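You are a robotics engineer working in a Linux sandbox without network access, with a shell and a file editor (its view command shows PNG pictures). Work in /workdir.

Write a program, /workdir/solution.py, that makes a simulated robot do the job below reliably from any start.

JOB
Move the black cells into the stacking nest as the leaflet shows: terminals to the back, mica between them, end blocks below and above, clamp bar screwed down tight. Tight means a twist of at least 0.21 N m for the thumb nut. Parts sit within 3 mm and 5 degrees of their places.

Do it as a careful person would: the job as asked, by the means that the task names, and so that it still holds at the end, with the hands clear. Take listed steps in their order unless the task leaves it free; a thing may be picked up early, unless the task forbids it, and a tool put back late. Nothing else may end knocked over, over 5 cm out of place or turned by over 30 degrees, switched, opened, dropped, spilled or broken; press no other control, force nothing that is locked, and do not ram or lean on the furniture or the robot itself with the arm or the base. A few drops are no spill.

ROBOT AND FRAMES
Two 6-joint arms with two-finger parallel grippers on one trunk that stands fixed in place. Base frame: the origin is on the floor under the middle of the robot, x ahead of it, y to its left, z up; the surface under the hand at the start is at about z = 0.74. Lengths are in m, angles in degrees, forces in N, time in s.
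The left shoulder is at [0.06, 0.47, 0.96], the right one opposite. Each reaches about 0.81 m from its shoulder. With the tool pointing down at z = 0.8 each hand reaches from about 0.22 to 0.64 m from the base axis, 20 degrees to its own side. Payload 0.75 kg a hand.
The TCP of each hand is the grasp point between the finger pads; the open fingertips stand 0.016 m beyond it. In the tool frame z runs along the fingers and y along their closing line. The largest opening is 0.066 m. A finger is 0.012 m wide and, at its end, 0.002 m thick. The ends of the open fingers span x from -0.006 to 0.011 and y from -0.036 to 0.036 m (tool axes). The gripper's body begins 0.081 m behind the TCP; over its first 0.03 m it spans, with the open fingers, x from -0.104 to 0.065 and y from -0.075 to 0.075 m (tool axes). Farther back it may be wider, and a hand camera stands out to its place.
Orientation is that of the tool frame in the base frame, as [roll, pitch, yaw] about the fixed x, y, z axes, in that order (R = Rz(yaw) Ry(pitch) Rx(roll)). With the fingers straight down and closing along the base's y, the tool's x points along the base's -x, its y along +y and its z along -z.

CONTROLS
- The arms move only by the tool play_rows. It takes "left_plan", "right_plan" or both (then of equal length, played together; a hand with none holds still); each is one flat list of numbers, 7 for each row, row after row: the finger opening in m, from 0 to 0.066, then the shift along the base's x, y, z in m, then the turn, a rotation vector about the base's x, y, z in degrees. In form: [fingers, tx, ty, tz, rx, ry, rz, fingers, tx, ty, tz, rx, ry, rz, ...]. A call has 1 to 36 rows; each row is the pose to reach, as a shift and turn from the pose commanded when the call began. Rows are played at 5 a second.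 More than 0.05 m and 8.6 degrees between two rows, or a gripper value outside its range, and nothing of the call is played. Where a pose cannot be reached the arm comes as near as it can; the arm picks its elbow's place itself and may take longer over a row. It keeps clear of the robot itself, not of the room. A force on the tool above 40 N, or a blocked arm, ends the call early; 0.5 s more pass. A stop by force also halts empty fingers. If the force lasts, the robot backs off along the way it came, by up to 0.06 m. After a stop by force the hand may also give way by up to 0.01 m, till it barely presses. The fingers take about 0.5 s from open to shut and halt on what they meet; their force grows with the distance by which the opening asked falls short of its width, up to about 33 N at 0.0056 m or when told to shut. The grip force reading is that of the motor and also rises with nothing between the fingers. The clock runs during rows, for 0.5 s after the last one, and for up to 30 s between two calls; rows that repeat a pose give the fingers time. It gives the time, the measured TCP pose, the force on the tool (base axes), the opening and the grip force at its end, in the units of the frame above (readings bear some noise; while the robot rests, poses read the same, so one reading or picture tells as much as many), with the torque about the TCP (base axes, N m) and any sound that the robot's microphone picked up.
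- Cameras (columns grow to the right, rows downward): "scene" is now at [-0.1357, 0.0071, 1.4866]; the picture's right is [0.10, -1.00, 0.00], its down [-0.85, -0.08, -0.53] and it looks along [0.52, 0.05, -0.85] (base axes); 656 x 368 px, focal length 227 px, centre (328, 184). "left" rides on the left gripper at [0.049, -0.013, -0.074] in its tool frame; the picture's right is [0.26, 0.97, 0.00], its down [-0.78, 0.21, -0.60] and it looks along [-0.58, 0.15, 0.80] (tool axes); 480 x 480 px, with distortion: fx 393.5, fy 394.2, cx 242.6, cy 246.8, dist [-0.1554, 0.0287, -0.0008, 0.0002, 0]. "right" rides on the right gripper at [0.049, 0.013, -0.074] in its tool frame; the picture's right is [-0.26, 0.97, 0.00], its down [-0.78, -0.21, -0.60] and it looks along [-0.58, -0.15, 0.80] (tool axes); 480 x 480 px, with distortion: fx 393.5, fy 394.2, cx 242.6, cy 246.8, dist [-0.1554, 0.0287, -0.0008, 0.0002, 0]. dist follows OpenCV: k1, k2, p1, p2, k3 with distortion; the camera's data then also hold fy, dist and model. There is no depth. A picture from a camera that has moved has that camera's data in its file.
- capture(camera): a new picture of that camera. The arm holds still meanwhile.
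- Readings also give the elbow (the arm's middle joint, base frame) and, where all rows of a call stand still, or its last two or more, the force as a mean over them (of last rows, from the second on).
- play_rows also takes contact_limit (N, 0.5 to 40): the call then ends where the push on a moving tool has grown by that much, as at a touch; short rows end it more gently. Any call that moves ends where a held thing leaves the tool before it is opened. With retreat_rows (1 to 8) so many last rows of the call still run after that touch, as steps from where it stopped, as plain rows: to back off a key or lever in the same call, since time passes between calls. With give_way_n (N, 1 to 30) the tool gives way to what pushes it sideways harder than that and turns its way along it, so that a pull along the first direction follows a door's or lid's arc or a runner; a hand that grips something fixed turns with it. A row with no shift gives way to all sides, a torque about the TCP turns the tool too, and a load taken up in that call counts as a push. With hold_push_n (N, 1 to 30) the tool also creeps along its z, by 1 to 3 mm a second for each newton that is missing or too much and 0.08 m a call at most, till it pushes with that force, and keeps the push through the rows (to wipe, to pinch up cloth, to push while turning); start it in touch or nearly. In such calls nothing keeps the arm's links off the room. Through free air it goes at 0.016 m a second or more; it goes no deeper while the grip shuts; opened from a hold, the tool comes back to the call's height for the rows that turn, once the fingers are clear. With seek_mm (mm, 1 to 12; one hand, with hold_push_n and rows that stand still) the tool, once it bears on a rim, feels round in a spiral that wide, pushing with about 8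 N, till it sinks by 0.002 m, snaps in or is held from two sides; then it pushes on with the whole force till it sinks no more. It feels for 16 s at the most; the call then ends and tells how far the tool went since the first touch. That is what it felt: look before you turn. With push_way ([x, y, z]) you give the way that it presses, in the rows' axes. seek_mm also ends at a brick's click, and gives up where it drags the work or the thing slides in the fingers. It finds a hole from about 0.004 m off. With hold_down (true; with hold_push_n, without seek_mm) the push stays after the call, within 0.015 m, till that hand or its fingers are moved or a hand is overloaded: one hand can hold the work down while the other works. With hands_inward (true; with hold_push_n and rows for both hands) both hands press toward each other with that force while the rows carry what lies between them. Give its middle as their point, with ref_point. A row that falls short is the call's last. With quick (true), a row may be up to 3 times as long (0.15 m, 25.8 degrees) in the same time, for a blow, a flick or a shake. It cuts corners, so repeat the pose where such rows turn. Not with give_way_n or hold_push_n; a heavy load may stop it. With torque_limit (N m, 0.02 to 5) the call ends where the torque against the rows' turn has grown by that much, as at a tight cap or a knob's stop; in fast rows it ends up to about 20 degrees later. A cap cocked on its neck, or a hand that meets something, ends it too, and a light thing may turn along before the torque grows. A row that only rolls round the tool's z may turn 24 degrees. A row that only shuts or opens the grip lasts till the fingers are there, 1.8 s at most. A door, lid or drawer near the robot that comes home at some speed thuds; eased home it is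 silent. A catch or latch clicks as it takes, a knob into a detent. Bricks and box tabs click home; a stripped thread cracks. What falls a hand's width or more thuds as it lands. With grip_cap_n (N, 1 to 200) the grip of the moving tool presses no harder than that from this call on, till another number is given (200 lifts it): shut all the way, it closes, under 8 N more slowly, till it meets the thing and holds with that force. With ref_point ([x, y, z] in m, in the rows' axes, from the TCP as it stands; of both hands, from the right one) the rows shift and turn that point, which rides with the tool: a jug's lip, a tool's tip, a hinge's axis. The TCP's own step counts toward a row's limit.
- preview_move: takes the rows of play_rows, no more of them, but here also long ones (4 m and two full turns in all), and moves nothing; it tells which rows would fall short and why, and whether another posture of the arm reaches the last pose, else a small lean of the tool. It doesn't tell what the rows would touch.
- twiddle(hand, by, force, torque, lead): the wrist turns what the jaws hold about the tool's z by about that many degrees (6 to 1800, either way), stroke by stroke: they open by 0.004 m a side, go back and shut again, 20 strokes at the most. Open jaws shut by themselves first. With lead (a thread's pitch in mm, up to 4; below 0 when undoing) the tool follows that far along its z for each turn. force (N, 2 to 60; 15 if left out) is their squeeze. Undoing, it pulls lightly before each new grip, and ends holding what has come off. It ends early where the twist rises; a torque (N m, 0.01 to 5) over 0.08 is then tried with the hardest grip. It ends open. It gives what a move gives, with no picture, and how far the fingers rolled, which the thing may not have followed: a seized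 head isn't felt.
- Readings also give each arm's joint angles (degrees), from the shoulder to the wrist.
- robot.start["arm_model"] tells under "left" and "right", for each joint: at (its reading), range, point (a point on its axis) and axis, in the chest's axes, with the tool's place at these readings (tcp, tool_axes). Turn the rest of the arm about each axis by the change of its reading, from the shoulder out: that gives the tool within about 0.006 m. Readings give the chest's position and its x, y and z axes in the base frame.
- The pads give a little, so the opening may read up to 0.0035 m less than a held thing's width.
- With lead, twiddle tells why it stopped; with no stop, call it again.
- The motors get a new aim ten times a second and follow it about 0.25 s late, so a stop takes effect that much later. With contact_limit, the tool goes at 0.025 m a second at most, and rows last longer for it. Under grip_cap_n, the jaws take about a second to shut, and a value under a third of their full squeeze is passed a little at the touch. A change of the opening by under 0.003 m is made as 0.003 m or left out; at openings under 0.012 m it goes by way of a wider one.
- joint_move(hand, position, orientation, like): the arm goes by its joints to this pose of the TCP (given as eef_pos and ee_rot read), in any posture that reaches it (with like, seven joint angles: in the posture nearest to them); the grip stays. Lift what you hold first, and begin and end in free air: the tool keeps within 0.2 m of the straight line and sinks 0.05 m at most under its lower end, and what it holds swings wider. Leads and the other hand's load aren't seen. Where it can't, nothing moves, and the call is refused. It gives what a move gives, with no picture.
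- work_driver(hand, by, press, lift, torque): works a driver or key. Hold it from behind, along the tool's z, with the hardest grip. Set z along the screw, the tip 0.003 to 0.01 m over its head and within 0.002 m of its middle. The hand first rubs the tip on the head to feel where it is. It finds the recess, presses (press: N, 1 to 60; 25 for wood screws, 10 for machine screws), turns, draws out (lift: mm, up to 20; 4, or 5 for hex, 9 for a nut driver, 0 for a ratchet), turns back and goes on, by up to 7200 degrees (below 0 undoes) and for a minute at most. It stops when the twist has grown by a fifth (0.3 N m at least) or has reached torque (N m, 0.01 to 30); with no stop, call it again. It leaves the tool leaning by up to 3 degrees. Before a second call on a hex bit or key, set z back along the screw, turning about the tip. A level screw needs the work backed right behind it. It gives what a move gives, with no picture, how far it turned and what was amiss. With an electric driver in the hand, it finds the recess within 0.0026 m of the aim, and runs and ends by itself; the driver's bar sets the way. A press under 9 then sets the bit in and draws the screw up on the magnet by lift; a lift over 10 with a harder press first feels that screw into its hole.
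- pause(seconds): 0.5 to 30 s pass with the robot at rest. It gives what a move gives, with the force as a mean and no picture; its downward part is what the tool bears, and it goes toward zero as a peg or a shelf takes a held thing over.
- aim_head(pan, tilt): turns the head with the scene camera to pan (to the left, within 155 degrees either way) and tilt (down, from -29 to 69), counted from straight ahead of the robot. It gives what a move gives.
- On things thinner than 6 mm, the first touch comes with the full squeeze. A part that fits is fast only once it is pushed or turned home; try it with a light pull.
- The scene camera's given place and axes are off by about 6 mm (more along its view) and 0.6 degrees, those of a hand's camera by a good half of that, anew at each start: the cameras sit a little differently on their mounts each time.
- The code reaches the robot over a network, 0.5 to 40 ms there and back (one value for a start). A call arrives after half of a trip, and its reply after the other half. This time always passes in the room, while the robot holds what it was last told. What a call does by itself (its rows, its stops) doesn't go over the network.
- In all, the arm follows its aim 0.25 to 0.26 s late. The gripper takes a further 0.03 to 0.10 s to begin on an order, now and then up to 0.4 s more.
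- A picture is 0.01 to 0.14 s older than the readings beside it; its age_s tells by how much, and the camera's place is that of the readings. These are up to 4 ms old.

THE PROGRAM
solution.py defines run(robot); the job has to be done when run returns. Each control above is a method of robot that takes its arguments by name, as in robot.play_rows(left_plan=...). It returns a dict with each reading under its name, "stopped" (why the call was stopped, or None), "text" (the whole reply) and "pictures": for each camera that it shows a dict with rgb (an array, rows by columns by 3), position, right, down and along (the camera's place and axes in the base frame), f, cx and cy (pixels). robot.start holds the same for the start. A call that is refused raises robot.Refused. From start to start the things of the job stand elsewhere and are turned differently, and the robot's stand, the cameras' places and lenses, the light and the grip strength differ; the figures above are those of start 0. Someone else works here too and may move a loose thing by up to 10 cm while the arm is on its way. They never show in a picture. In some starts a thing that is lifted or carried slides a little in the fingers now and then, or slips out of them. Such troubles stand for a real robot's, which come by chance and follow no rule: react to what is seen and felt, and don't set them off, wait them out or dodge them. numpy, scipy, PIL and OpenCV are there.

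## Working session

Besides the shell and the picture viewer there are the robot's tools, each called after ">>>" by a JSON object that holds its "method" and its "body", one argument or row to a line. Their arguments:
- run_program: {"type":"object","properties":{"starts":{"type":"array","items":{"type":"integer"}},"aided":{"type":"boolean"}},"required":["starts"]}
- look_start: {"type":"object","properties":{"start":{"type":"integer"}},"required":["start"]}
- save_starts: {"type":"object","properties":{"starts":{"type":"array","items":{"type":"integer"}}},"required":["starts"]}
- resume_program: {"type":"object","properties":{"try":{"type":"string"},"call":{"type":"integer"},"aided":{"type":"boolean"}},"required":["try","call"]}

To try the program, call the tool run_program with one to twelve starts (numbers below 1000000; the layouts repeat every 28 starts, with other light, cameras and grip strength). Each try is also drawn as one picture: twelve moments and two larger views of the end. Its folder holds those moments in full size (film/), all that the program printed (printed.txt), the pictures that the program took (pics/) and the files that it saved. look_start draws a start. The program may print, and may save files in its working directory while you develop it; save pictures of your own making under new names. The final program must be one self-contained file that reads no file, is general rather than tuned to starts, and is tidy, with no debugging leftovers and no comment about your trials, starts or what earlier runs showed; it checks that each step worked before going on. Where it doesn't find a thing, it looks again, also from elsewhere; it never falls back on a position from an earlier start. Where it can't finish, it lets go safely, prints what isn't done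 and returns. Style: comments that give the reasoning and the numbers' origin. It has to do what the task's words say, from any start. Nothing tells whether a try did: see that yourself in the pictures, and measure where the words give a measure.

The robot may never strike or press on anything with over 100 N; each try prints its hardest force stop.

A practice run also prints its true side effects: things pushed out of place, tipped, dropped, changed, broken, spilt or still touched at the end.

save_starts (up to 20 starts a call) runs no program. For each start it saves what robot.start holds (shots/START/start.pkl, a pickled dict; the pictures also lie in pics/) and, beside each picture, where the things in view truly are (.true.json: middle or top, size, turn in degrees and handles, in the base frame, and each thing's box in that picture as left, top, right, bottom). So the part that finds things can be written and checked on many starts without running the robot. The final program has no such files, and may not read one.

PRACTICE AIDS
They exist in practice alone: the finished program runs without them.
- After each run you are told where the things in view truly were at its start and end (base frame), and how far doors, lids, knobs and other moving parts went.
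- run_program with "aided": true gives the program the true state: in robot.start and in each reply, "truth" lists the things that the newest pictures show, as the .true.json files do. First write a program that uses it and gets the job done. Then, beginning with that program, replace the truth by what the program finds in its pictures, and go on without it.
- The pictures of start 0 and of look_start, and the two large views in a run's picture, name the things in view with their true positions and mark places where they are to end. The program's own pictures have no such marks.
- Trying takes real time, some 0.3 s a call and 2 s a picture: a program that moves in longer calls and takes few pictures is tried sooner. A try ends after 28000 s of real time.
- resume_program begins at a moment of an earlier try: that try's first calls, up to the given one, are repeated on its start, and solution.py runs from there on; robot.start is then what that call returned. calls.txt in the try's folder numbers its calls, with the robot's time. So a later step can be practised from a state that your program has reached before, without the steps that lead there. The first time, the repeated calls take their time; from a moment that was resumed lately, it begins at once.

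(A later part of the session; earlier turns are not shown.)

```bash
cd /workdir; cat src/g_plan.py src/h_handle.py
```

```text
# ---------------------------------------------------------------------------
# Planning: which arm takes which part how, and whether it has to lay it down on
# the way, for the other arm or for a better grip. Each choice has a cost; one
# more lift costs LIFT, and what can't be done costs infinitely much.
# ---------------------------------------------------------------------------
LIFT = 3.0
HOVER = 30 * MM                         # the hand comes straight down from this far above
TURNS = {"cell": [0], "mica": [0, 180], "block": [0, 180], "bar": [0, 180], "nut": range(0, 360, 15)}
LEANS = range(-57, 58, 3)
DEPTH = {"cell": -4 * MM, "block": -4 * MM, "mica": -4 * MM, "bar": -2 * MM, "nut": -2 * MM}


def jaws_for(kind):
    """The opening that passes a part's sides; a cell's terminals stand out by 4 mm."""
    return min(0.066, SIZE[kind][0] + 16 * MM)


def make_grips(kind, yaws, leans, alongs, tilts=(0,), skews=(0,)):
    """Poses of the tool in a part's frame, and their costs.

    A lean about the closing line keeps the pads flat on the part's sides; tilt and skew don't."""
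    yaw, lean, along, tilt, skew = np.array(list(itertools.product(yaws, leans, alongs, tilts, skews)), float).T
    down = np.array([[0, 1, 0], [1, 0, 0], [0, 0, -1.0]])
    R = turns("z", skew) @ turns("y", tilt) @ turns("z", yaw) @ turns("x", -lean) @ down
    depth = DEPTH[kind] - SIZE[kind][0] / 2 * np.tan(np.radians(abs(tilt)))
    weight = 0.1 if kind == "mica" else 0.6             # a heavy part held off its middle may swing down
    cost = weight * (along / 50) ** 2 + 0.3 * (lean / 45) ** 2 + 0.3 * abs(tilt) + 0.15 * abs(skew) * (kind != "nut")
    return poses(np.c_[0 * along, along * MM, depth] - R @ TIP, R), cost


def grips_for(kind, awkward=False):
    if kind == "nut":
        return make_grips(kind, (0, 180), LEANS, [0], range(-24, 25, 6) if awkward else [0], range(0, 180, 6))
    if awkward:
        return make_grips(kind, (0, 180), range(-60, 61, 5), range(-60, 61, 15), range(-20, 21, 5), np.linspace(-27, 27, 9))
    return make_grips(kind, (0, 180), LEANS, range(-60, 61, 6))


def tip_corners(opening):
    return np.array([(x * MM, s * opening / 2, TIP[2], 1) for s in (-1, 1) for x in (-1, 4, 9)]).T


def strain(bench, arm, T, obstacles, opening):
    """The cost of tool poses: it rises as the elbow gets straight or the room gets tight."""
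    q = arm.angles(T)
    cost = np.full(len(q), np.inf)
    some = np.flatnonzero(((q > LOWEST + SPARE) & (q < HIGHEST - SPARE)).all(1))
    for chunk in np.array_split(some, len(some) // 1000 + 1):
        if len(chunk):
            room = bench.room(arm, q[chunk], obstacles, opening, far=10 * MM)
            short = np.maximum([(10 * MM - room) / (7 * MM), (32 - q[chunk, 2]) / 15, (q[chunk, 1] - 73) / 8], 0)
            cost[chunk] = np.where(room > 2.5 * MM, (short ** 2).sum(0), np.inf)
    return cost


def reach_for(bench, arm, part, T, grips):
    """The costs of holding a part that lies at T by these grips, and the tool's poses.

    Where the finger ends would meet what is under them, the tool stays that much higher."""
    tools, cost = T @ grips, np.full(len(grips), np.inf)
    some = np.flatnonzero(arm.angles(tools)[:, 2] > LOWEST[2])
    if not len(some):
        return cost, tools
    obstacles, opening = bench.obstacles(part), jaws_for(part.kind)
    ends = (tools[some] @ np.c_[tip_corners(opening + 3 * MM), tip_corners(part.size[0])])[:, :3].transpose(0, 2, 1)
    lift = np.maximum((obstacles.widened(3 * MM).top(ends) - ends[..., 2]).max(1), 0)
    tools[some, 2, 3] += lift
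    # How far the higher finger reaches down the part's side.
    heights = (inv(T) @ tools[some] @ tip_corners(part.size[0]))[:, 2].reshape(-1, 2, 3)
    bite = part.size[2] / 2 - (0.75 * heights.min(2) + 0.25 * heights.max(2)).max(1)
    some, bite = some[bite > 1.5 * MM], bite[bite > 1.5 * MM]
    enough = min(8 * MM, part.size[2] + 2 * MM)
    cost[some] = 3 * np.maximum(1 - bite / enough, 0) ** 2 + np.maximum(
        *(strain(bench, arm, raised(tools[some], h), obstacles, opening) for h in (0, HOVER)))
    return cost, tools


class Plan:
    """The ways by which a part gets to its seat, the pose in which it is to end."""

    def __init__(self, bench, kind, seat):
        self.bench, self.kind, self.seat = bench, kind, seat
        self.grips, self.effort = grips_for(kind)
        self.direct, self.spot_costs = {}, {}
        for arm in bench.arms:
            # A grip comes out some millimetres and degrees off, so its neighbours' costs count too.
            cost = self.to_seat(arm, self.grips)[0]
            worst = maximum_filter(cost.reshape(2, len(LEANS), -1), (1, 3, 3)).ravel()
            self.direct[arm] = 0.5 * cost + 0.5 * np.minimum(worst, cost + 2 * LIFT)

    def to_seat(self, arm, grips):
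        """For each grip: the cost of lowering the part to its seat, and its pose where it is let go.

        A slab may go down between the guides tilted a little, and fall the last bit, to save reach."""
        size, slab = SIZE[self.kind], self.kind in STACK
        obstacles, opening = self.bench.obstacles(*self.bench.loose()), size[0] + 10 * MM
        entry = self.bench.T[2, 3] + (GUIDE_TOP if slab else STUD_TOP) + size[2] / 2 + 10 * MM - self.seat[2, 3]
        best, releases = np.full(len(grips), np.inf), np.tile(self.seat, (len(grips), 1, 1))
        for yaw, tilt in itertools.product(TURNS[self.kind], (0, -4, -8, -12, -16) if slab else (0,)):
            T = self.seat @ turn("y", tilt) @ turn("z", yaw)
            slant = abs(tilt) * (0.04 + 8 * size[2])    # a thick part has little play left then
            lowest = np.full(len(grips), size[0] / 2 * np.sin(np.radians(abs(tilt))))
            if slab:                                    # the finger ends stay above the layer beneath
                ends = (T @ grips @ tip_corners(size[0]))[:, 2].min(1)
                lowest = np.maximum(lowest, self.seat[2, 3] - size[2] / 2 - ends)
            some, worst = np.flatnonzero(best > slant), np.zeros(len(grips))
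            for height in np.r_[np.arange(entry, 45 * MM, -12 * MM), np.arange(min(entry, 40 * MM), -3 * MM, -4 * MM)]:
                if not len(some):
                    break
                at = np.tile(T, (len(some), 1, 1))
                at[:, 2, 3] += np.maximum(height, lowest[some] + MM)
                worst[some] = np.maximum(worst[some], strain(self.bench, arm, at @ grips[some], obstacles, opening))
                cost = worst[some] + slant + (max(height, 0) / (12 * MM)) ** 1.5
                better = (cost < best[some]) & (height < (41 * MM if slab else 4 * MM))
                best[some[better]], releases[some[better]] = cost[better], at[better]
                some = some[np.isfinite(cost)]
        return best, releases

    def spots(self, part):
        """Free places to lay the part down, and the costs from there on."""
        if part not in self.spot_costs:
            places = [(-110, y, 0) for y in (-50, 0, 40)] + [(-185, y, 0) for y in range(-60, 301, 60)]
            if self.kind != "nut":
                places = ([(x, y, 16) for x, y in POCKETS] + places
                          + [(x, y, 10) for x in range(-140, 61, 40) for y in (-195, -210, -385)])
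            self.spot_costs[part] = []
            for place in places:
                T = self.bench.T @ shift(*np.array(place) * MM) @ shift(z=part.size[2] / 2)
                if gaps(T, part.boxes, self.bench.obstacles(part, fixed=False))[0] < 8 * MM:
                    continue
                for yaw in (0, 180) if self.kind == "cell" else (0,):
                    costs = [np.inf]
                    for arm, direct in self.direct.items():
                        some = np.flatnonzero(np.isfinite(direct))
                        some = some[np.argsort(direct[some] + self.effort[some])[:300]]
                        if len(some):
                            there = reach_for(self.bench, arm, part, T @ turn("z", yaw), self.grips[some])[0]
                            costs.append((there + direct[some] + self.effort[some]).min())
                    if np.isfinite(min(costs)):
                        self.spot_costs[part] += [(LIFT + min(costs), T @ turn("z", yaw + t)) for t in TURNS[self.kind]]
            self.spot_costs[part].sort(key=lambda spot: spot[0])
        return self.spot_costs[part]

    def to_spot(self, arm, part, grips):
        """For each grip: the cost of the way through the best place to lay the part down, and the tool's pose there."""
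        best, tools = np.full(len(grips), np.inf), np.tile(np.eye(4), (len(grips), 1, 1))
        for onward, T in self.spots(part):
            some = np.flatnonzero(best > onward + 0.3)
            if len(some):
                cost, there = reach_for(self.bench, arm, part, T, grips[some])
                better = cost + onward < best[some]
                best[some[better]], tools[some[better]] = cost[better] + onward, there[better]
        return best, tools

    def choose(self, parts, arms, near=None):
        """The cheapest way to begin: (cost, part, arm, grip).

        Detours and awkward grips are only looked at where nothing cheaper is left. near: the tool's pose, if it is there already."""
        best = (np.inf, None, None, None)
        for least, awkward, detour in ((0, False, False), (LIFT + 0.5, False, True), (LIFT + 1.5, True, True)):
            for part, arm in itertools.product(parts, arms):
                if best[0] < least:
                    return best
                grips, effort = grips_for(self.kind, True) if awkward else (self.grips, self.effort)
                cost, tools = reach_for(self.bench, arm, part, part.T, grips)
                cost += effort
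                if near is not None:
                    cost += 2 * np.linalg.norm(tools[:, :3, :3] - near[:3, :3], axis=(1, 2))
                if detour:
                    cost[np.argsort(cost)[200:]] = np.inf
                    some = np.flatnonzero(np.isfinite(cost))
                    if len(some):
                        cost[some] += np.minimum(self.to_spot(arm, part, grips[some])[0], self.to_seat(arm, grips[some])[0])
                else:
                    cost += self.direct[arm]
                if cost.min() < best[0]:
                    best = (cost.min(), part, arm, grips[cost.argmin()])
        return best


# ---------------------------------------------------------------------------
# Handling: taking a part, setting it into its seat, laying it down.
# ---------------------------------------------------------------------------
def off(arm, goal):
    """How far the tool is from a pose, in mm and degrees."""
    return abs(between(arm.tool, goal) / spread(1, 1))


def check(stopped, doing):
    if stopped:
        raise Trouble(f"stopped while {doing}: {stopped}")


def come_over(bench, arm, goal, opening=None):
    """Bring the tool to a pose in free air, to about a millimetre sideways."""
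    if (off(arm, goal) > (15, 15, 25, 10, 10, 10)).any():
        bench.travel(arm, goal, opening)
    else:
        arm.settle(goal, spread([0.7, 0.7, 3.5], [0.8, 0.8, 0.5]), 3, opening=opening)
        check(arm.reply["stopped"], "taking aim")


def take(bench, plan, parts):
    """Take the handiest of these parts and lift it. Returns the arm."""
    _, part, arm, grip = plan.choose(parts, bench.arms)
    if part is None:
        raise Trouble(f"no {plan.kind} is within reach")
    bench.use(arm)
    opening, height = jaws_for(part.kind), HOVER
    tool = reach_for(bench, arm, part, part.T, grip[None])[1][0]
    for n in range(7):
        come_over(bench, arm, raised(tool, height), opening)
        bench.look(arm, part, unsure=n == 0)
        moved = [other for other in bench.loose() if other is part and part.share < 0.45 or other.seen > 60 and other.share < 0.15]
        if moved:
            raise Trouble(f"a {moved[0].kind} isn't where it was")
        cost, (tool,) = reach_for(bench, arm, part, part.T, grip[None])
        if n == 0 or not np.isfinite(cost[0]):
            _, _, _, grip = plan.choose([part], [arm], near=arm.tool)
            if grip is None:
                raise Trouble(f"the {part.kind} can't be taken as it lies")
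            tool = reach_for(bench, arm, part, part.T, grip[None])[1][0]
        say('take', part.kind, arm.name, describe(part.T, tool), 'off', off(arm, tool))  # DEV
        if n and (off(arm, tool) < (2.5, 2.5, 40, 2, 2, 2)).all():
            break
        height = 20 * MM
    # Where the finger ends have to go down to what the part lies on, they are to touch it.
    touch = tool[2, 3] - (part.T @ grip)[2, 3] > 0.5 * MM
    goal = raised(tool, -1.5 * MM * touch)
    for _ in range(3):
        check(arm.move(goal, pace=0.5, free=not touch), f"reaching for the {part.kind}")
        if (off(arm, tool) < (2.5, 2.5, 1.2 if touch else 2.0, 2, 2, 2)).all():
            break
    say('at grip', u(between(tool, arm.tool)), 'touch', touch, force(arm))  # DEV
    if off(arm, tool)[2] > 5:
        raise Trouble(f"the fingers didn't get down beside the {part.kind}")
    # Mica is pressed edge to edge, so no harder than its few grams need.
    arm.fingers(0.0, 4, grip_cap_n=14 if part.kind == "mica" else 200)
    say('opening', arm.opening, arm.reply[arm.name + '_grip_force'])  # DEV
    if not -4 * MM < arm.opening - part.size[0] < 13 * MM:
        raise Trouble(f"the fingers didn't get the {part.kind}")
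    if part.kind == "nut":              # it is round: its x is taken to run along the closing line
        part.T = part.T @ turn("z", heading(arm.tool @ turn("z", 90)) - heading(part.T))
    arm.held, part.taken_at = part, arm.tool
    part.T, part.sd = inv(arm.tool) @ part.T, spread(3, 4)
    check(arm.move(raised(arm.tool, 35 * MM), pace=0.5, free=False), f"lifting the {part.kind}")
    look_at_held(bench, arm, unsure=True)
    return arm


def look_at_held(bench, arm, unsure=False):
    """Measure the part in the hand: it may have slid."""
    part = arm.held
    part.sd = np.maximum(part.sd, spread(2, [1, 3, 1]))
    bench.look(arm, part, unsure)
    say('held', describe(np.eye(4), inv(part.T)), 'at', rel(bench, arm.tool @ part.T), arm.opening)  # DEV
    if arm.opening < part.size[0] - 5 * MM:
        raise Trouble(f"the {part.kind} has slipped out")


def let_go(bench, arm, T, sd, clear):
    """Open the fingers, see that the part lies about at T, and rise to the height clear."""
    part = arm.held
    arm.fingers(min(0.066, arm.opening + 10 * MM), 3, grip_cap_n=200)
    arm.held, part.T, part.sd = None, T, sd
    check(arm.move(raised(arm.tool, 12 * MM), pace=0.5, free=False), "leaving a part")
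    bench.look(arm, part)
    say('rests', rel(bench, part.T), round(part.share, 2))  # DEV
    check(arm.move(raised(arm.tool, max(clear - arm.tool[2, 3], 15 * MM)), pace=0.7), "leaving a part")


def lay_down(bench, plan, arm):
    """Lay the held part where it is best taken anew."""
    part = arm.held
    cost, (tool,) = plan.to_spot(arm, part, inv(part.T)[None])
    if not np.isfinite(cost[0]):
        raise Trouble(f"no place to lay the {part.kind} down")
    T = tool @ part.T
    say('lay', part.kind, rel(bench, T), cost)  # DEV
    for n in range(4):
        come_over(bench, arm, raised(T @ inv(part.T), 12 * MM if n else HOVER))
        look_at_held(bench, arm)
        if (off(arm, T @ inv(part.T)) < (2, 2, 40, 2, 2, 1.5)).all():
            break
    for _ in range(2):
        check(arm.move(T @ inv(part.T), pace=0.4, free=False), f"laying the {part.kind} down")
        if off(arm, T @ inv(part.T))[2] < 2.5:
            break
    say('laid', rel(bench, arm.tool @ part.T), force(arm))  # DEV
    let_go(bench, arm, bench.resting(part, arm.tool @ part.T), ROUGHLY, 0)


def set_in(bench, plan, arm):
    """Lower the held part to its seat and let go. Where the grip won't do for that, the part stays in the hand."""
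    part, slab = arm.held, plan.kind in STACK
    rim = bench.T[2, 3] + (GUIDE_TOP if slab else STUD_TOP)
    # The guides' flare takes up 3 mm; the holes of bar and nuts have less than 1 mm to spare.
    within = (1.2, 1.2, 0.7) if slab else (0.6, 0.6, 0.35 if plan.kind == "bar" else 180)
    grip = None
    for n in range(12):
        if grip is None or (abs(between(grip, inv(part.T)) / spread(2.5, 2)) > 1).any():
            grip = inv(part.T)
            cost, (release,) = plan.to_seat(arm, grip[None])
            say('to seat', cost, rel(bench, release))  # DEV
            if not np.isfinite(cost[0]) or cost[0] > LIFT + 1.5 and cost[0] > plan.to_spot(arm, part, grip[None])[0][0] + 1:
                return
            entry = raised(release, rim - release[2, 3] + abs(release[2, :3]) @ part.size / 2)
        come_over(bench, arm, raised(entry, (6 if n else 14) * MM) @ inv(part.T))
        look_at_held(bench, arm)
        error = abs(between(arm.tool @ part.T, entry) / spread(1, 1))
        if n == 0 or (error[[0, 1, 5]] > np.multiply(within, 1 + 0.15 * n)).any() or error[3:5].max() > 2:
            continue
        # First just past the rim: a part that catches there only turns in the fingers.
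        inside = raised(entry, -min(14 * MM if slab else 6 * MM, entry[2, 3] - release[2, 3]))
        stopped = lower(arm, inside)
        look_at_held(bench, arm)
        error = between(inside, arm.tool @ part.T) / spread(1, 1)
        if not stopped and error[2] < 4.5 and (abs(error) < (3, 3, 10, 3.5, 4, 180 if plan.kind == "nut" else 2)).all():
            if not lower(arm, release) and (arm.tool @ part.T)[2, 3] < release[2, 3] + 5 * MM:
                break
        say('caught', error)  # DEV
        check(arm.move(raised(arm.tool, entry[2, 3] + 8 * MM - (arm.tool @ part.T)[2, 3]), pace=0.5, free=False), "backing out")
    else:
        raise Trouble(f"the {part.kind} doesn't go into its seat")
    say('release', rel(bench, arm.tool @ part.T), force(arm), 'room', bench.room(arm, arm.q, bench.obstacles(), arm.opening) * 1000, arm.q)  # DEV
    yaw = min(TURNS[plan.kind], key=lambda yaw: abs(wrap(heading(plan.seat) + yaw - heading(release))))
    let_go(bench, arm, plan.seat @ turn("z", yaw), spread([1, 1, 3], [2, 2, 1]), bench.T[2, 3] + 0.2)


def lower(arm, T):
    """Lower the held part to a pose, slowly, in steps after each of which the way is corrected. Returns why it stopped."""
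    goal = T @ inv(arm.held.T)
    for _ in range(5):
        left = arm.tool[2, 3] - goal[2, 3]
        if left < 2.5 * MM:
            break
        stopped = arm.move(raised(goal, left - 45 * MM if left > 60 * MM else 0), pace=0.4, free=False)
        say('  lower', u(between(goal, arm.tool)), force(arm))  # DEV
        if stopped or arm.reply[arm.name + "_contact_force"][2] > 12:
            return stopped
    return None
```

```bash
cd /workdir; cat src/i_screw.py src/j_job.py debug.py dev.py st1.py build.sh edit.py
```

```text
# ---------------------------------------------------------------------------
# Screwing a nut down: stroke by stroke, the hand turning about the stud.
# ---------------------------------------------------------------------------
NUT_SET, NUT_HOME = 174.5 * MM, 166 * MM                # height of a nut's middle on the stud's end, and on the bar
PITCH = 1.25 * MM                       # M8
TIGHT = 0.21                            # N m
STROKE_STEP = 6                         # degrees between the poses of a stroke
NUT_JAWS = 44 * MM


def stroke_for(bench, nut):
    """The arm and its grips along the longest clockwise stroke, of half a turn at most, that it can make with ease."""
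    best = (-np.inf, None, None)
    for arm, lean in itertools.product(bench.arms, range(-45, 46, 3)):
        grips = make_grips("nut", [0], [lean], [0], skews=range(540, 0, -STROKE_STEP))[0]
        grips[:, 2, 3] += 1.5 * MM      # the finger ends stay clear of the bar
        tools = pose(nut.T[:3, 3]) @ grips
        cost = np.maximum(*(strain(bench, arm, raised(tools, h), bench.obstacles(nut), NUT_JAWS) for h in (0, 15 * MM)))
        for count in range(7, 32, 4):
            worst = np.lib.stride_tricks.sliding_window_view(cost, count).max(1)
            merit, first = np.log(count) - worst.min() - 0.01 * abs(lean), worst.argmin()
            if merit > best[0]:
                best = (merit, arm, grips[first:first + count])
    if best[1] is None:
        raise Trouble("a nut on its stud is out of reach")
    return best[1:]


def screw_down(bench, nut):
    """Turn a nut that sits on its stud down on the bar, and tighten it."""
    arm, grips = stroke_for(bench, nut)
    stroke = STROKE_STEP * (len(grips) - 1)

    def tools(some, height=0.0):
        return raised(pose(nut.T[:3, 3]) @ grips[some], height)

    def look():
        nut.sd = spread([1, 1, 2], 1)
        bench.look(arm, nut)
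        say('nut', rel(bench, nut.T), nut.share)  # DEV
        if nut.share < 0.45:
            nut.placed = False
            raise Trouble("a nut isn't on its stud")

    bench.use(arm)
    for height in (25 * MM, 15 * MM):
        come_over(bench, arm, tools(0, height), NUT_JAWS)
        look()
    seated = False
    for n in range(int(1.5 * (NUT_SET - NUT_HOME) / PITCH * 360 / stroke) + 4):
        arm.settle(tools(0), spread([1.2, 1.2, 2.2], 2), 3, pace=0.5)
        check(arm.reply["stopped"] or arm.fingers(0.0, 3, grip_cap_n=200), "gripping a nut")
        # The hand bears down by a millimetre, so that the thread takes.
        path = arm.angles(tools(slice(1, None), min(arm.tool[2, 3] - tools(0)[2, 3], 2 * MM) - MM))
        if seated:
            # The pads slip round the nut at about 0.45 N m, so turning on can't strip the thread.
            twists = []
            for q in path[:5]:
                check(arm.follow(q[None], pace=0.3, free=False), "tightening a nut")
                twists.append(arm.reply[arm.name + "_torque"][2])
            say('twists', twists)  # DEV
            nut.tight = sorted(twists)[-2] > TIGHT + 0.08       # the reading is good to about 0.08 N m
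            stopped = None
        else:
            stopped = arm.follow(path, free=False, torque_limit=0.35)
            say('stroke', n, force(arm), u(between(tools(-1), arm.tool)))  # DEV
        arm.fingers(NUT_JAWS, 2)
        arm.fix_aim()
        if nut.tight:
            break
        reached = np.linalg.norm(arm.angles(tools(slice(None))) - arm.q, axis=1).argmin()
        nut.T = raised(nut.T, -PITCH * STROKE_STEP * reached / 360)
        check(arm.follow(arm.angles(tools(slice(reached, None, -1), MM))), "going back round a nut")
        if stopped or n % 4 == 0:
            look()
        seated = stopped and nut.T[2, 3] < BENCH_Z + NUT_HOME + 2 * MM
    check(arm.move(raised(arm.tool, 20 * MM), pace=0.5), "leaving a nut")
    look()
    if not nut.tight:
        raise Trouble("a nut doesn't get tight")


# ---------------------------------------------------------------------------
# The job, in the leaflet's order.
# ---------------------------------------------------------------------------
def seats(bench):
    """Each part's kind and the pose in which it is let go."""
    kinds = STACK + ["bar"]
    tops = NEST_FLOOR + np.cumsum([SIZE[kind][2] for kind in kinds])
    return ([(kind, bench.T @ shift(z=top - SIZE[kind][2] / 2)) for kind, top in zip(kinds, tops)]
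            + [("nut", bench.T @ shift(0, y, NUT_SET)) for y in (STUD_Y, -STUD_Y)])


def sits(part, kind, seat):
    """Whether the part is in this seat. Guides and studs hold it much closer than a picture tells."""
    steps = [between(seat @ turn("z", yaw), part.T) / spread([4, 4, 4.5], [6, 6, 10]) for yaw in TURNS[kind]]
    return part.kind == kind and abs(np.array(steps)).max(1).min() < 1


def in_the_nest(bench, part):
    return (abs(apply(inv(bench.T), part.T[:3, 3])[:2]) < (55 * MM, 115 * MM)).all()


def bring(bench, kind, seat, parts, to_seat=True):
    """Bring one of these parts to the seat, laying it down on the way where that is needed; or only lay it down."""
    for _ in range(4):
        plan = Plan(bench, kind, seat)
        arm = take(bench, plan, parts)
        part = arm.held
        if to_seat:
            set_in(bench, plan, arm)
        if not arm.held:
            if (part.share < 0.45 or not sits(part, kind, seat)) and not look_closely(bench, part):
                raise Trouble(f"the {kind} doesn't show in its seat")
            part.placed = sits(part, kind, seat)
        else:
            lay_down(bench, plan, arm)
        if part.placed or not to_seat:
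            return
        parts = [part]
    raise Trouble(f"the {kind} didn't get to its seat")


def next_step(bench):
    """Do what comes next, by what is known of the bench. Returns False when nothing is left to do."""
    places = seats(bench)
    placed = [part for part in bench.parts if part.placed]
    slack = [part for part in placed if part.kind == "nut" and not part.tight]
    if slack:
        screw_down(bench, slack[0])
        return True
    if len(placed) == len(places):
        return False
    kind, seat = places[len(placed)]
    for part in bench.loose():
        if in_the_nest(bench, part):    # it has slipped, or was let go and hangs
            part.placed = look_closely(bench, part) and sits(part, kind, seat)
            if not part.placed:
                bring(bench, part.kind, dict(places)[part.kind] if part.kind != kind else seat, [part], part.kind == kind)
            return True
    # A nut behind the nest is only within reach over the empty nest, so it is brought to the front first.
    behind = [nut for nut in bench.loose("nut") if apply(inv(bench.T), nut.T[:3, 3])[0] > 0]
    if behind and not placed:
        bring(bench, *places[-2], behind, to_seat=False)
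    else:
        bring(bench, kind, seat, bench.loose(kind))
    return True


def get_clear(bench):
    """After a trouble: put back what is still held, open the fingers, and rise."""
    for arm in bench.arms:
        if not arm.parked:
            part = arm.held
            if part and arm.opening > part.size[0] - 5 * MM:
                come_over(bench, arm, raised(part.taken_at, HOVER))
                arm.move(raised(part.taken_at, MM), pace=0.4, free=False)
            if part:
                arm.held, part.T = None, bench.resting(part, part.taken_at @ part.T)
            arm.fingers(max(arm.opening + 10 * MM, 40 * MM), 3, grip_cap_n=200)
            arm.move(raised(arm.tool, 40 * MM), pace=0.5, free=False)
            arm.fix_aim()


def run(robot):
    robot = Counting(robot)  # DEV
    bench, troubles, shaken = Bench(robot), 0, False
    if RESUME: bench = restore(robot, RESUME)  # DEV
    while troubles < 25:
        try:
            if bench.T is None:
                find_bench(bench)
            elif shaken:
                get_clear(bench)
            find_parts(bench, anew=shaken)
            shaken = False
            checkpoint(bench, str(sum(part.placed for part in bench.parts)))  # DEV
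            if STOP(bench): break  # DEV
            if not next_step(bench):
                break
        except (Trouble, robot.Refused) as trouble:
            print("Trouble:", trouble)
            troubles, shaken = troubles + 1, True
    dump()  # DEV
    try:
        if shaken and bench.T is not None:
            get_clear(bench)
        for arm in bench.arms:
            bench.park(arm)
    except (Trouble, robot.Refused) as trouble:
        print("Trouble:", trouble)
    left = [kind for kind, count in WANTED.items() if sum(part.kind == kind and part.placed for part in bench.parts) < count]
    if left or sum(part.tight for part in bench.parts) < 2:
        print("Not done: the nuts aren't both tight." + "".join(f" A {kind} isn't in place." for kind in left))
    else:
        print("Done: the stack is built and clamped.")


# ---- development aids (not part of the final program) ----
import pickle, time, os
np.set_printoptions(linewidth=200, suppress=True, precision=1)
LOG, SHOTS, RESUME = [], [], None
def STOP(B): return False
KIND = {'black cell': 'cell', 'mica strip': 'mica', 'end block': 'block', 'clamp bar': 'bar', 'thumb nut': 'nut'}
def truthpose(t):
    T = pose(t['centre']) @ turn('z', t['yaw'] + 90)
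    if t['name'] == 'black cell': T = T @ shift(x=-0.002)
    if t['name'] == 'mica strip': T[2, 3] += 0.0005
    return T
def overlay(v, sc=1.0, gamma=0.7):
    im = (255 * (np.clip(v.picture.rgb[:, :, ::-1], 0, 255) / 255) ** gamma).astype(np.uint8)
    im = cv2.resize(im, None, fx=sc, fy=sc, interpolation=cv2.INTER_CUBIC)
    m = v.outlines(step=5.0)
    if len(m['uv']):
        tg, sure = v.find_edges(m, 3); ok = (np.linalg.norm(tg - m['uv'], axis=1) < 1.5) & (sure > 0.15)
        for p, o in zip((m['uv'] + .5) * sc - .5, ok): cv2.circle(im, (int(p[0] * 16), int(p[1] * 16)), 14, (255, 0, 0) if o else (255, 0, 255), -1, cv2.LINE_AA, 4)
    return np.ascontiguousarray(im[::-1, ::-1]) if v.picture.size[0] == v.picture.size[1] else im
def u(step): return step / spread(1, 1)
def rel(B, T): return u(between(np.eye(4), inv(B.T) @ T))[:3].tolist().__class__(np.r_[(inv(B.T) @ T)[:3, 3] * 1000, Rotation.from_matrix((inv(B.T) @ T)[:3, :3]).as_euler('xyz', degrees=True)].round(1).tolist())
def describe(T, tool):
    G = inv(T) @ tool; a = Rotation.from_matrix(G[:3, :3] @ np.array([[0, 1, 0], [1, 0, 0], [0, 0, -1.]])).as_euler('xyz', degrees=True); tip = apply(G, TIP) * 1000
    return f'lean{-a[0]:.1f} tilt{a[1]:.1f} yaw{a[2]:.1f} x{tip[0]:.1f} al{tip[1]:.1f} d{tip[2]:.1f}'
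def force(arm): return f"F{arm.reply[arm.name + '_contact_force']} T{arm.reply[arm.name + '_torque']} {arm.reply['stopped'] or ''}"
def say(*a): print('   ', *a, flush=True)
def debug_view(bench, arm, view, f):
    n = len(SHOTS); SHOTS.append(dict(arm=arm and arm.name, tool=view.tool, expected=view.expected, mount=view.mount, doubt=view.doubt, calls=getattr(bench.robot, 'calls', 0),
                                      things=[(t.T, t.expected, t.sd, t.rides, t.seen, t.matched) for t in view.things]))
    fx = view.things[-1]
    print(f"  look{n} c{getattr(bench.robot, 'calls', 0)} {arm.name if arm else 'scene'} fix {fx.matched}/{fx.seen} d={u(between(view.expected, view.tool))}", *([f"| {f.matched}/{f.seen} d={u(between(f.expected, f.T))}"] if f else []))
    if os.getcwd() == '/workdir': return
    im = overlay(view); cv2.putText(im, str(n), (5, 25), 0, 0.8, (0, 0, 255), 2)
    cv2.imwrite(f'v{n:03d}.jpg', im, [cv2.IMWRITE_JPEG_QUALITY, 85])
def dump():
    pickle.dump((LOG, SHOTS, BEFORE), open('log.pkl', 'wb'))
class Counting:
    def __init__(s, robot): s.robot, s.calls, s.start, s.Refused = robot, 0, robot.start, robot.Refused; s.truth = []
    def __getattr__(s, name):
        if name.startswith('__'): raise AttributeError(name)
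        def call(**kw):
            s.calls += 1; r = getattr(s.robot, name)(**kw); s.last = r
            if name == 'capture' and 'truth' in r:
                TT = r['truth']; TT = TT['things'] if isinstance(TT, dict) else TT
                s.truth = [t for t in s.truth if t['centre'] not in [o['centre'] for o in TT]] + TT
            if 'sound' in r or 'heard' in r: print('  SOUND', r.get('sound'), r.get('heard'))
            return r
        return call
def state(B):
    strip = lambda o: {k: v for k, v in vars(o).items() if k not in ('robot', 'reply', 'held')}
    return pickle.dumps(dict(T=B.T, back=(B.backdrop.T, B.backdrop.half), calls=B.robot.calls, arms=[strip(a) for a in B.arms], held=[B.parts.index(a.held) if a.held else None for a in B.arms], parts=[vars(p) for p in B.parts]))
BEFORE = []
def debug_before(B, arm, focus, unsure, calibrate): BEFORE.append((len(SHOTS), state(B), B.arms.index(arm), focus and B.parts.index(focus), unsure, calibrate))
def checkpoint(B, tag):
    c = B.robot.calls
    open(f'ck{c}.pkl', 'wb').write(state(B)); dump()
    print(f'CHECKPOINT {tag} call {c} t={B.arms[0].reply.get("t")},{B.arms[1].reply.get("t")} cpu={time.process_time():.0f}', flush=True)
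def restore(robot, path):
    d = pickle.loads(open(path, 'rb').read() if isinstance(path, str) else path); B = Bench.__new__(Bench); B.robot = robot; B.T = d['T']; B.backdrop = Boxes(*d['back']); robot.calls = d['calls']; robot.last = robot.start
    B.parts, B.arms = [], []
    for v in d['parts']: p = Part.__new__(Part); vars(p).update(v); B.parts.append(p)
    for v, h in zip(d['arms'], d['held']):
        a = Arm.__new__(Arm); vars(a).update(v); a.robot = robot; a.held = None if h is None else B.parts[h]; B.arms.append(a)
        if a.name + '_eef_pos' in robot.start: a.note(robot.start)
    return B
def setup(robot):
    B = Bench(robot); TT = robot.start['truth']; TT = TT['things'] if isinstance(TT, dict) else TT
    c = np.array([t['centre'] for t in TT if t['name'] == 'black cell']).mean(0)
    B.T = shift(round(c[0] + 0.007, 2), round(c[1] - 0.2935, 2), 0.74)
    B.parts = [Part(KIND[t['name']], truthpose(t), ROUGHLY) for t in TT]
    for p, t in zip(B.parts, TT):
        if t['tilt'] > 1: p.T = B.resting(p, p.T)
    return B
import pickle,json,sys,time,glob
for _f in sorted(glob.glob('/workdir/src/[a-z]_*.py'))+['/workdir/debug.py']: exec(compile(open(_f).read(),_f,'exec'))
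from mont import mont
def toolpose(r,h): return pose(r[h+'_eef_pos'],Rotation.from_euler('xyz',r[h+'_ee_rot'],degrees=True).as_matrix())
class Fake:
    def __init__(s,n): s.start=pickle.load(open(f'/workdir/shots/{n}/start.pkl','rb'))
def truths(n):
    TT={}
    for c in('scene','left','right'):
        for t in json.load(open(f'/workdir/shots/{n}/pics/000_{c}.true.json'))['things']: TT[tuple(t['centre'])]=t
    return list(TT.values())
def truebench(n):
    B=Bench(Fake(n)); TT=truths(n)
    c=np.array([t['centre'] for t in TT if t['name']=='black cell']).mean(0)
    B.T=shift(round(c[0]+0.007,2),round(c[1]-0.2935,2),0.74)
    B.parts=[Part(KIND[t['name']],truthpose(t),spread([2,2,1],[1,1,2])) for t in TT]
    for p,t in zip(B.parts,TT):
        if t['tilt']>1: p.T=B.resting(p,p.T)
    return B
def loadpic(f):
    d=json.load(open(f[:-4]+'.json')); d['rgb']=cv2.imread(f)[:,:,::-1]; return d
class Replay:
    calls=0; start={}
    def __init__(s,f): s.f=f
    def capture(s,camera): return {'pictures':{camera:loadpic(s.f)}}
def relook(run,n):
    run=glob.glob(f'/workdir/runs/{run:03d}_*')[0]; before=pickle.load(open(run+'/log.pkl','rb'))[2]
    k=[b[0] for b in before].index(n); _,st,a,f,unsure,cal=before[k]
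    pics=[p for p in sorted(glob.glob(run+'/pics/*.png'),key=lambda p:int(os.path.basename(p).split('_')[0])) if 'scene' not in p and '/000_' not in p]
    B=restore(Replay(pics[k]),st); return B,B.look(B.arms[a],None if f is None else B.parts[f],unsure,cal)
import sys,re,glob
for f in sorted(sum([glob.glob(f'/workdir/runs/{a}*/printed.txt') for a in sys.argv[1:]],[])):
    print('==',f.split('/')[-2]); cur=None; out=[]
    for i,l in enumerate(open(f)):
        l=l.strip()
        if l.startswith('take '): w=l.split(); kind,arm=w[1],w[2]
        if l.startswith('opening'): cur=dict(i=i+1,kind=kind,arm=arm,held=None,seat=None,ev=''); out.append(cur)
        if cur is None: continue
        if l.startswith('held') and cur['held'] is None: cur['held']=' '.join(l.split()[1:7])
        if l.startswith('to seat') and cur['seat'] is None:
            v=re.findall(r'-?\d+\.?\d*|inf',l); cur['seat']=f'c{v[0]} z{v[3]} t{v[5]}'
        if l.startswith('caught'): cur['ev']+='c'
        if 'passed its limit' in l: cur['ev']+='F'
        if l.startswith('release'): cur['ev']+=' OK'
        if l.startswith('lay '): cur['ev']+=' lay'
        if l.startswith('Trouble'): cur['ev']+=' T:'+l[9:40]; cur=None
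    for c in out: print(c['i'],c['kind'],c['arm'][0],c['held'],'|',c['seat'],'|',c['ev'])
#!/bin/bash
cd /workdir; cat src/[a-z]_*.py debug.py "$@" > solution.py; python3 -m py_compile solution.py
def sub(p,a,b,n=1):
    p='/workdir/'+p; s=open(p).read(); assert s.count(a)>=1,(p,a); assert n is None or s.count(a)==n,(p,a,s.count(a)); open(p,'w').write(s.replace(a,b))
def between(p,a,b,new):
    "replace from the start of a up to the start of b (None: end)"
    p='/workdir/'+p; s=open(p).read(); i=s.index(a); j=len(s) if b is None else s.index(b,i+1); open(p,'w').write(s[:i]+new+s[j:])
```

```bash
cd /workdir; ls runs/017_start26 | head -20; ls runs/017_start26/film; sed -n 1,80p runs/017_start26/printed.txt | cut -c1-220; python3 st1.py 017
```

```text
calls.txt
ck18.pkl
ck96.pkl
film
film.png
log.pkl
pics
printed.txt
solution.py
v000.jpg
v001.jpg
v002.jpg
v003.jpg
v004.jpg
v005.jpg
v006.jpg
v007.jpg
v008.jpg
v009.jpg
v010.jpg
00_0s.png
01_28s.png
02_40s.png
03_62s.png
04_78s.png
05_89s.png
06_105s.png
07_119s.png
08_141s.png
09_162s.png
10_180s.png
11_204s.png
      candidate cell [ 80. 210.] 0 0.69
        fit 26 27 [77.1, 206.7, 23.3, -0.1, 0.2, 0.7]
      candidate cell [-103.  381.] 175 0.67
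        fit 49 59 [-111.6, 377.0, 25.1, -1.1, 14.0, 175.3]
      candidate cell [-100.  207.] 0 0.62
        fit 56 70 [-103.2, 205.1, 23.2, 0.1, 0.2, -0.4]
      candidate cell [-16. 381.] 0 0.3
        fit 44 71 [-19.0, 377.5, 23.3, -0.2, -0.1, 0.9]
      candidate cell [ -1. 210.] 0 0.25
        fit 49 51 [-11.6, 205.9, 22.8, -0.1, -0.1, -179.8]
      candidate cell [ 89. 384.] 175 0.01
        fit 41 47 [78.4, 378.6, 22.8, 0.1, 0.1, 176.5]
      candidate mica [ -61. -210.] 0 0.87
        fit 42 45 [-58.4, -209.6, 11.7, 0.1, -0.1, -0.7]
      candidate mica [  35. -381.] 10 0.84
        fit 35 35 [35.6, -382.0, 11.7, -0.2, 0.2, 10.3]
      candidate mica [  26. -201.] 175 0.82
        fit 40 40 [28.7, -204.0, 11.8, 0.0, 0.1, 175.0]
      candidate mica [ -58. -384.] 0 0.8
        fit 37 39 [-57.4, -383.9, 11.6, -0.0, -0.2, -0.3]
      candidate mica [-172. -387.] 5 0.79
        fit 43 43 [-170.4, -387.9, 11.6, 0.1, 0.1, 3.3]
      candidate block [281. 567.] 90 0.83
      candidate block [ 107. -204.] 175 0.81
        fit 33 39 [108.6, -203.6, 16.2, 0.1, 0.1, 175.6]
      candidate block [-175.  564.] 90 0.79
        fit 0 0 [-169.7, 571.2, 6.0, -0.0, -0.0, 90.0]
      candidate block [-133. -219.] 15 0.69
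        fit 35 35 [-131.4, -216.2, 16.1, 0.0, 0.2, 15.5]
      candidate bar [-130.   -3.] 5 0.77
        fit 51 57 [-118.8, -1.9, 6.2, 0.1, 0.0, 4.3]
      candidate nut [ 47. 129.] 0 0.71
        fit 0 2 [39.2, 126.5, 18.0, 0.0, -0.0, 0.0]
      candidate nut [-190.   72.] 0 0.54
        fit 20 20 [-182.2, 75.0, 9.1, 0.0, 0.0, -0.0]
      candidate nut [101.  21.] 0 0.48
        fit 5 5 [111.3, 22.7, 9.1, -0.0, 0.0, -0.0]
      candidate cell [ 83. 207.] 0 0.64
        fit 25 25 [78.1, 205.3, 23.3, -0.1, 0.1, 0.7]
      candidate cell [-100.  207.] 0 0.64
        fit 56 70 [-103.6, 204.9, 23.2, 0.1, 0.2, -0.4]
      candidate cell [-103.  381.] 175 0.61
        fit 47 56 [-112.2, 376.5, 24.6, -0.8, 11.3, 175.4]
      candidate cell [ -4. 381.] 0 0.29
        fit 48 68 [-10.6, 376.9, 23.1, 0.0, 0.1, -0.2]
      candidate cell [ -1. 210.] 175 0.26
        fit 46 51 [-11.6, 205.0, 22.8, 0.2, 0.0, 177.3]
      candidate cell [ 89. 381.] 175 0.05
        fit 39 45 [78.1, 377.1, 22.9, 0.2, 0.1, 176.6]
      candidate mica [ -61. -384.] 0 0.89
        fit 38 39 [-58.5, -383.6, 11.7, -0.0, -0.2, -0.3]
      candidate mica [ -61. -210.] 0 0.87
        fit 42 45 [-59.0, -209.5, 11.7, 0.1, -0.1, -0.7]
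      candidate mica [-172. -387.] 5 0.83
        fit 43 43 [-171.0, -387.7, 11.6, 0.1, 0.1, 3.4]
      candidate mica [  26. -201.] 175 0.8
        fit 40 40 [28.0, -204.0, 11.8, 0.0, 0.2, 175.1]
      candidate mica [  32. -381.] 10 0.79
        fit 36 36 [34.4, -381.7, 11.8, -0.2, 0.2, 10.2]
      candidate block [287. 567.] 90 0.82
      candidate block [ 107. -204.] 175 0.81
        fit 35 38 [107.7, -203.5, 16.2, 0.1, 0.0, 175.4]
      candidate block [-175.  564.] 90 0.79
        fit 0 0 [-169.7, 571.2, 6.0, -0.0, 0.0, 90.0]
      candidate block [116. 567.] 90 0.68
      candidate block [-133. -219.] 15 0.68
        fit 37 37 [-131.9, -216.2, 16.1, 0.0, 0.2, 15.4]
      candidate bar [-130.   -3.] 5 0.77
        fit 51 57 [-119.3, -1.9, 6.2, 0.1, 0.0, 4.3]
      candidate nut [ 47. 129.] 0 0.62
        fit 0 2 [39.2, 126.5, 18.0, 0.0, -0.0, 0.0]
      candidate nut [-190.   72.] 0 0.51
        fit 20 20 [-182.6, 74.9, 9.1, -0.0, 0.0, -0.0]
      candidate nut [98. 21.] 0 0.51
        fit 5 5 [108.1, 22.7, 9.1, -0.0, 0.0, -0.0]
  look0 c6 scene fix 0/0 d=[ 1.6 -0.  -2.3  0.   0.  -0. ]
  look1 c8 right fix 227/308 d=[ 7.5 -3.  -1.2 -1.3 -0.1 -2.1]
  look2 c11 left fix 262/302 d=[ 6.9 -3.  -1.3 -2.3 -1.3  0.5]
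  look3 c13 left fix 161/167 d=[-0.2  0.1 -2.   0.1  0.1 -0. ] | 122/124 d=[14.6  3.3 -0.8 -0.7  1.2  4.6]
  look4 c15 left fix 510/601 d=[ 1.1 -2.4  3.   0.1 -0.   0.1] | 15/16 d=[ 6.6  0.6  1.6 -0.2  0.4  0. ]
== 017_start0
81 block r lean36.6 tilt-1.1 yaw179.2 x0.0 al52.6 d-1.4 | c2.3 z34.4 t-12.0 |  T:no place to lay the block down
172 block r lean38.8 tilt0.4 yaw-179.4 x-0.0 al55.3 d-2.4 | c2.1 z32.6 t-8.0 |  T:no place to lay the block down
269 block r lean35.3 tilt0.2 yaw179.3 x0.0 al48.1 d-1.1 | c2.1 z34.4 t-12.0 |  T:no place to lay the block down
371 block r lean38.9 tilt0.2 yaw0.3 x0.0 al-53.9 d-1.0 | c2. z32.6 t8.0 |  T:no place to lay the block down
469 block r lean32.8 tilt-1.1 yaw178.8 x0.0 al47.7 d-1.6 | c2.5 z36.2 t-16.0 |  OK
492 cell l lean26.9 tilt0.3 yaw-0.2 x1.3 al-50.2 d-4.4 | c0. z42.0 t0.0 |  OK
516 mica r lean42.0 tilt0.5 yaw-179.3 x-0.0 al59.9 d-4.1 | c1.5 z60.2 t-8.0 | FcccFcc lay
594 mica r lean34.7 tilt2.9 yaw0.2 x0.5 al-53.7 d-4.0 | c1.1 z64.0 t16.0 | ccc T:no place to lay the mica down
697 mica r lean40.5 tilt-0.2 yaw178.7 x-0.0 al59.5 d-3.9 | c1.6 z61.3 t-12.0 | FcFc T:the mica has slipped out
== 017_start13
80 block l lean25.9 tilt0.1 yaw0.1 x-0.2 al-42.0 d-7.8 | c1. z33.1 t0.0 |  OK
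103 cell l lean19.9 tilt0.9 yaw178.5 x2.4 al37.1 d-4.5 | c0.6 z49.0 t0.0 |  OK
125 mica l lean30.4 tilt-0.3 yaw-0.8 x-0.2 al-32.7 d-3.0 | c0.8 z56.2 t4.0 |  OK
154 cell l lean8.8 tilt1.0 yaw0.9 x1.5 al-27.6 d-2.5 | c0. z59.0 t0.0 |  OK
177 mica r lean45.2 tilt-1.0 yaw-1.5 x-0.3 al-60.1 d-6.5 | c1.7 z80.8 t12.0 | ccccccccc T:the mica doesn't go into its se
329 mica r lean44.8 tilt-0.7 yaw-1.3 x-0.2 al-59.1 d-4.1 | c1.4 z78.5 t12.0 | cF T:stopped while backing out: stop
410 mica r lean44.7 tilt-0.9 yaw-1.1 x0.2 al-59.3 d-5.4 | c1.5 z79.8 t12.0 | ccc lay
459 mica l lean1.0 tilt0.0 yaw-177.2 x0.2 al21.5 d-1.9 | c0. z68.0 t0.0 |  OK
481 cell l lean0.9 tilt2.6 yaw-0.2 x-1.0 al-11.8 d-4.5 | c0. z76.0 t0.0 | c OK
510 mica r lean24.1 tilt0.4 yaw179.5 x-0.1 al-13.0 d-4.3 | c1.2 z94.8 t-12.0 | c lay
538 mica l lean-5.5 tilt-0.1 yaw-179.9 x0.2 al9.3 d-7.0 | c0. z90.5 t0.0 |  OK
559 cell l lean-0.1 tilt1.5 yaw0.4 x-0.9 al0.4 d-3.7 | c0. z93.0 t0.0 |  OK
581 mica r lean-30.1 tilt-0.6 yaw-179.7 x-0.2 al-12.5 d-3.0 | c0.9 z111.0 t12.0 |  OK
604 cell l lean-0.0 tilt1.0 yaw0.1 x-0.8 al-0.8 d-3.2 | c0. z110.0 t0.0 |  OK
625 mica r lean-35.9 tilt-0.0 yaw0.6 x0.1 al13.0 d-2.5 | c0.3 z124.3 t-4.0 |  OK
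649 cell l lean-3.4 tilt1.5 yaw-0.0 x-1.0 al0.4 d-4.3 | c0. z127.0 t0.0 |  OK
674 block r lean38.5 tilt1.3 yaw176.3 x0.1 al-4.7 d-1.5 | c0.4 z140.0 t0.0 | c T:no place to lay the block down
730 block r lean36.7 tilt-0.4 yaw-0.2 x0.3 al25.2 d-6.3 | c0. z143.5 t0.0 |  OK
764 bar l lean-0.8 tilt-0.2 yaw0.2 x-0.3 al-3.3 d-1.0 | c0. z152.0 t0.0 |  OK
789 nut l lean0.8 tilt0.2 yaw0.6 x-0.3 al1.9 d-0.9 | c0. z175.5 t0.0 |  OK
838 nut l lean-16.5 tilt0.6 yaw0.2 x-0.1 al1.0 d-2.8 | c0. z175.5 t0.0 |  OK T:a nut doesn't get tight
== 017_start26
88 nut l None | None | F T:stopped while lifting the nut: 
195 nut l None | None | F T:stopped while lifting the nut: 
== 017_start3
78 nut l lean18.0 tilt0.1 yaw-0.7 x-0.2 al2.6 d-7.0 | None |  lay
95 block l lean32.2 tilt1.6 yaw-0.4 x-0.6 al8.9 d-5.4 | cinf z28.0 t0.0 |  lay
110 block l lean35.7 tilt-0.8 yaw-179.8 x0.8 al62.0 d-0.7 | cinf z28.0 t0.0 |  lay
125 block l lean34.9 tilt-0.2 yaw179.6 x0.8 al59.0 d-0.5 | c0.8 z29.0 t0.0 | cFccFcFccccFcFc T:the block doesn't go into its s
320 block l lean34.0 tilt-0.8 yaw2.3 x4.2 al-72.4 d-5.2 | cinf z28.0 t0.0 |  lay
337 block l lean24.0 tilt3.8 yaw-179.1 x1.2 al29.4 d3.0 | c1.1 z29.0 t0.0 |  OK
361 cell l lean27.6 tilt1.3 yaw-0.3 x1.3 al-49.5 d-4.7 | c0. z42.6 t0.0 |  OK
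387 mica r lean29.6 tilt-0.9 yaw179.1 x0.1 al41.5 d-0.5 | c2. z58.6 t-16.0 |  lay
411 mica r lean39.5 tilt-0.2 yaw179.9 x0.0 al60.7 d2.7 | c2. z55.9 t-12.0 |  T:no place to lay the mica down
489 mica r lean42.0 tilt0.5 yaw-179.6 x-0.1 al60.4 d-3.5 | c1.6 z59.6 t-8.0 | ccFcc T:the mica doesn't go into its se
607 mica r lean41.9 tilt0.1 yaw179.0 x-0.0 al60.1 d-5.3 | c1.6 z61.2 t-8.0 | cccccc lay
691 mica r lean42.2 tilt-0.1 yaw180.0 x-0.1 al58.2 d-3.4 | c1.1 z59.3 t-8.0 | cFcc lay
747 mica r lean42.6 tilt0.2 yaw0.7 x0.2 al-62.6 d-1.6 | cinf z49.5 t0.0 |  lay
762 mica r lean41.8 tilt0.3 yaw-179.6 x-0.1 al56.2 d-3.6 | c0.8 z59.7 t-8.0 | cc lay T:the mica didn't get to its seat
865 mica r None | None |  T:stopped while lifting the mica:
936 mica r lean41.7 tilt-0.5 yaw-0.4 x0.1 al-58.1 d-3.6 | c1.1 z61.0 t12.0 | c OK
973 cell l lean26.8 tilt0.7 yaw1.0 x1.4 al-47.1 d-5.0 | c0. z59.6 t0.0 |  OK
1003 mica r lean29.7 tilt0.2 yaw179.2 x-0.0 al42.0 d-3.8 | c1.8 z79.3 t-16.0 |  lay T:the fingers didn't get down bes
1091 mica r lean44.9 tilt0.2 yaw179.9 x-0.0 al58.5 d-2.5 | c0.8 z73.9 t-4.0 | Fcccccc lay
1181 mica r lean44.9 tilt-0.1 yaw178.6 x-0.1 al58.9 d-5.0 | c0.9 z76.3 t-4.0 | ccc OK
1244 cell l lean-6.3 tilt-0.2 yaw178.7 x-0.1 al10.5 d-4.9 | c0.1 z76.0 t0.0 |  OK
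1267 mica r lean-18.1 tilt-0.3 yaw-179.8 x-0.1 al7.2 d-4.2 | c1.3 z94.1 t12.0 | c lay
1293 mica r lean-17.9 tilt0.4 yaw-0.3 x0.0 al-8.2 d-5.8 | c1.3 z95.5 t-12.0 |  OK
1318 cell l None | None |  T:stopped while lifting the cell:
1369 cell l lean-12.4 tilt0.9 yaw-179.1 x0.2 al6.6 d-3.3 | c0. z93.0 t0.0 |  OK
1390 mica r lean-27.4 tilt-0.3 yaw-179.7 x-0.1 al-6.5 d-3.2 | c0.6 z109.2 t8.0 | c OK
1429 cell l lean-16.2 tilt1.5 yaw179.8 x0.2 al-1.1 d-3.6 | c0. z110.0 t0.0 |  OK
1452 mica r lean-35.9 tilt-0.0 yaw-179.9 x-0.1 al-12.4 d-5.1 | c0.1 z125.1 t0.0 | c OK
1489 cell l lean18.6 tilt2.2 yaw0.4 x-0.7 al-0.5 d-4.7 | c0. z127.2 t0.0 |  OK
1510 block r lean39.0 tilt0.3 yaw179.0 x0.1 al0.0 d2.1 | c0.3 z143.0 t0.0 |  T:no place to lay the block down
1545 block r lean38.8 tilt-0.9 yaw-0.4 x0.1 al31.6 d-0.4 | c0.3 z143.0 t0.0 | ccccccccc T:the block doesn't go into its s
1676 block r lean41.9 tilt-0.7 yaw-0.9 x0.0 al33.6 d-0.6 | c0.6 z147.0 t0.0 | cccc T:the block doesn't go into its s
1771 block r lean45.7 tilt-0.3 yaw0.6 x0.7 al32.1 d0.4 | c0.6 z147.0 t0.0 |  OK
1801 bar l lean18.1 tilt0.3 yaw179.9 x0.4 al-1.0 d-1.9 | c0. z152.0 t0.0 |  OK
1826 nut l lean0.4 tilt-1.9 yaw0.5 x-0.1 al-0.2 d-2.5 | c0. z175.5 t0.0 |  OK
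1884 nut r lean-12.7 tilt-0.0 yaw-0.1 x-0.1 al-1.3 d-2.6 | c0. z175.5 t0.0 |  OK
```

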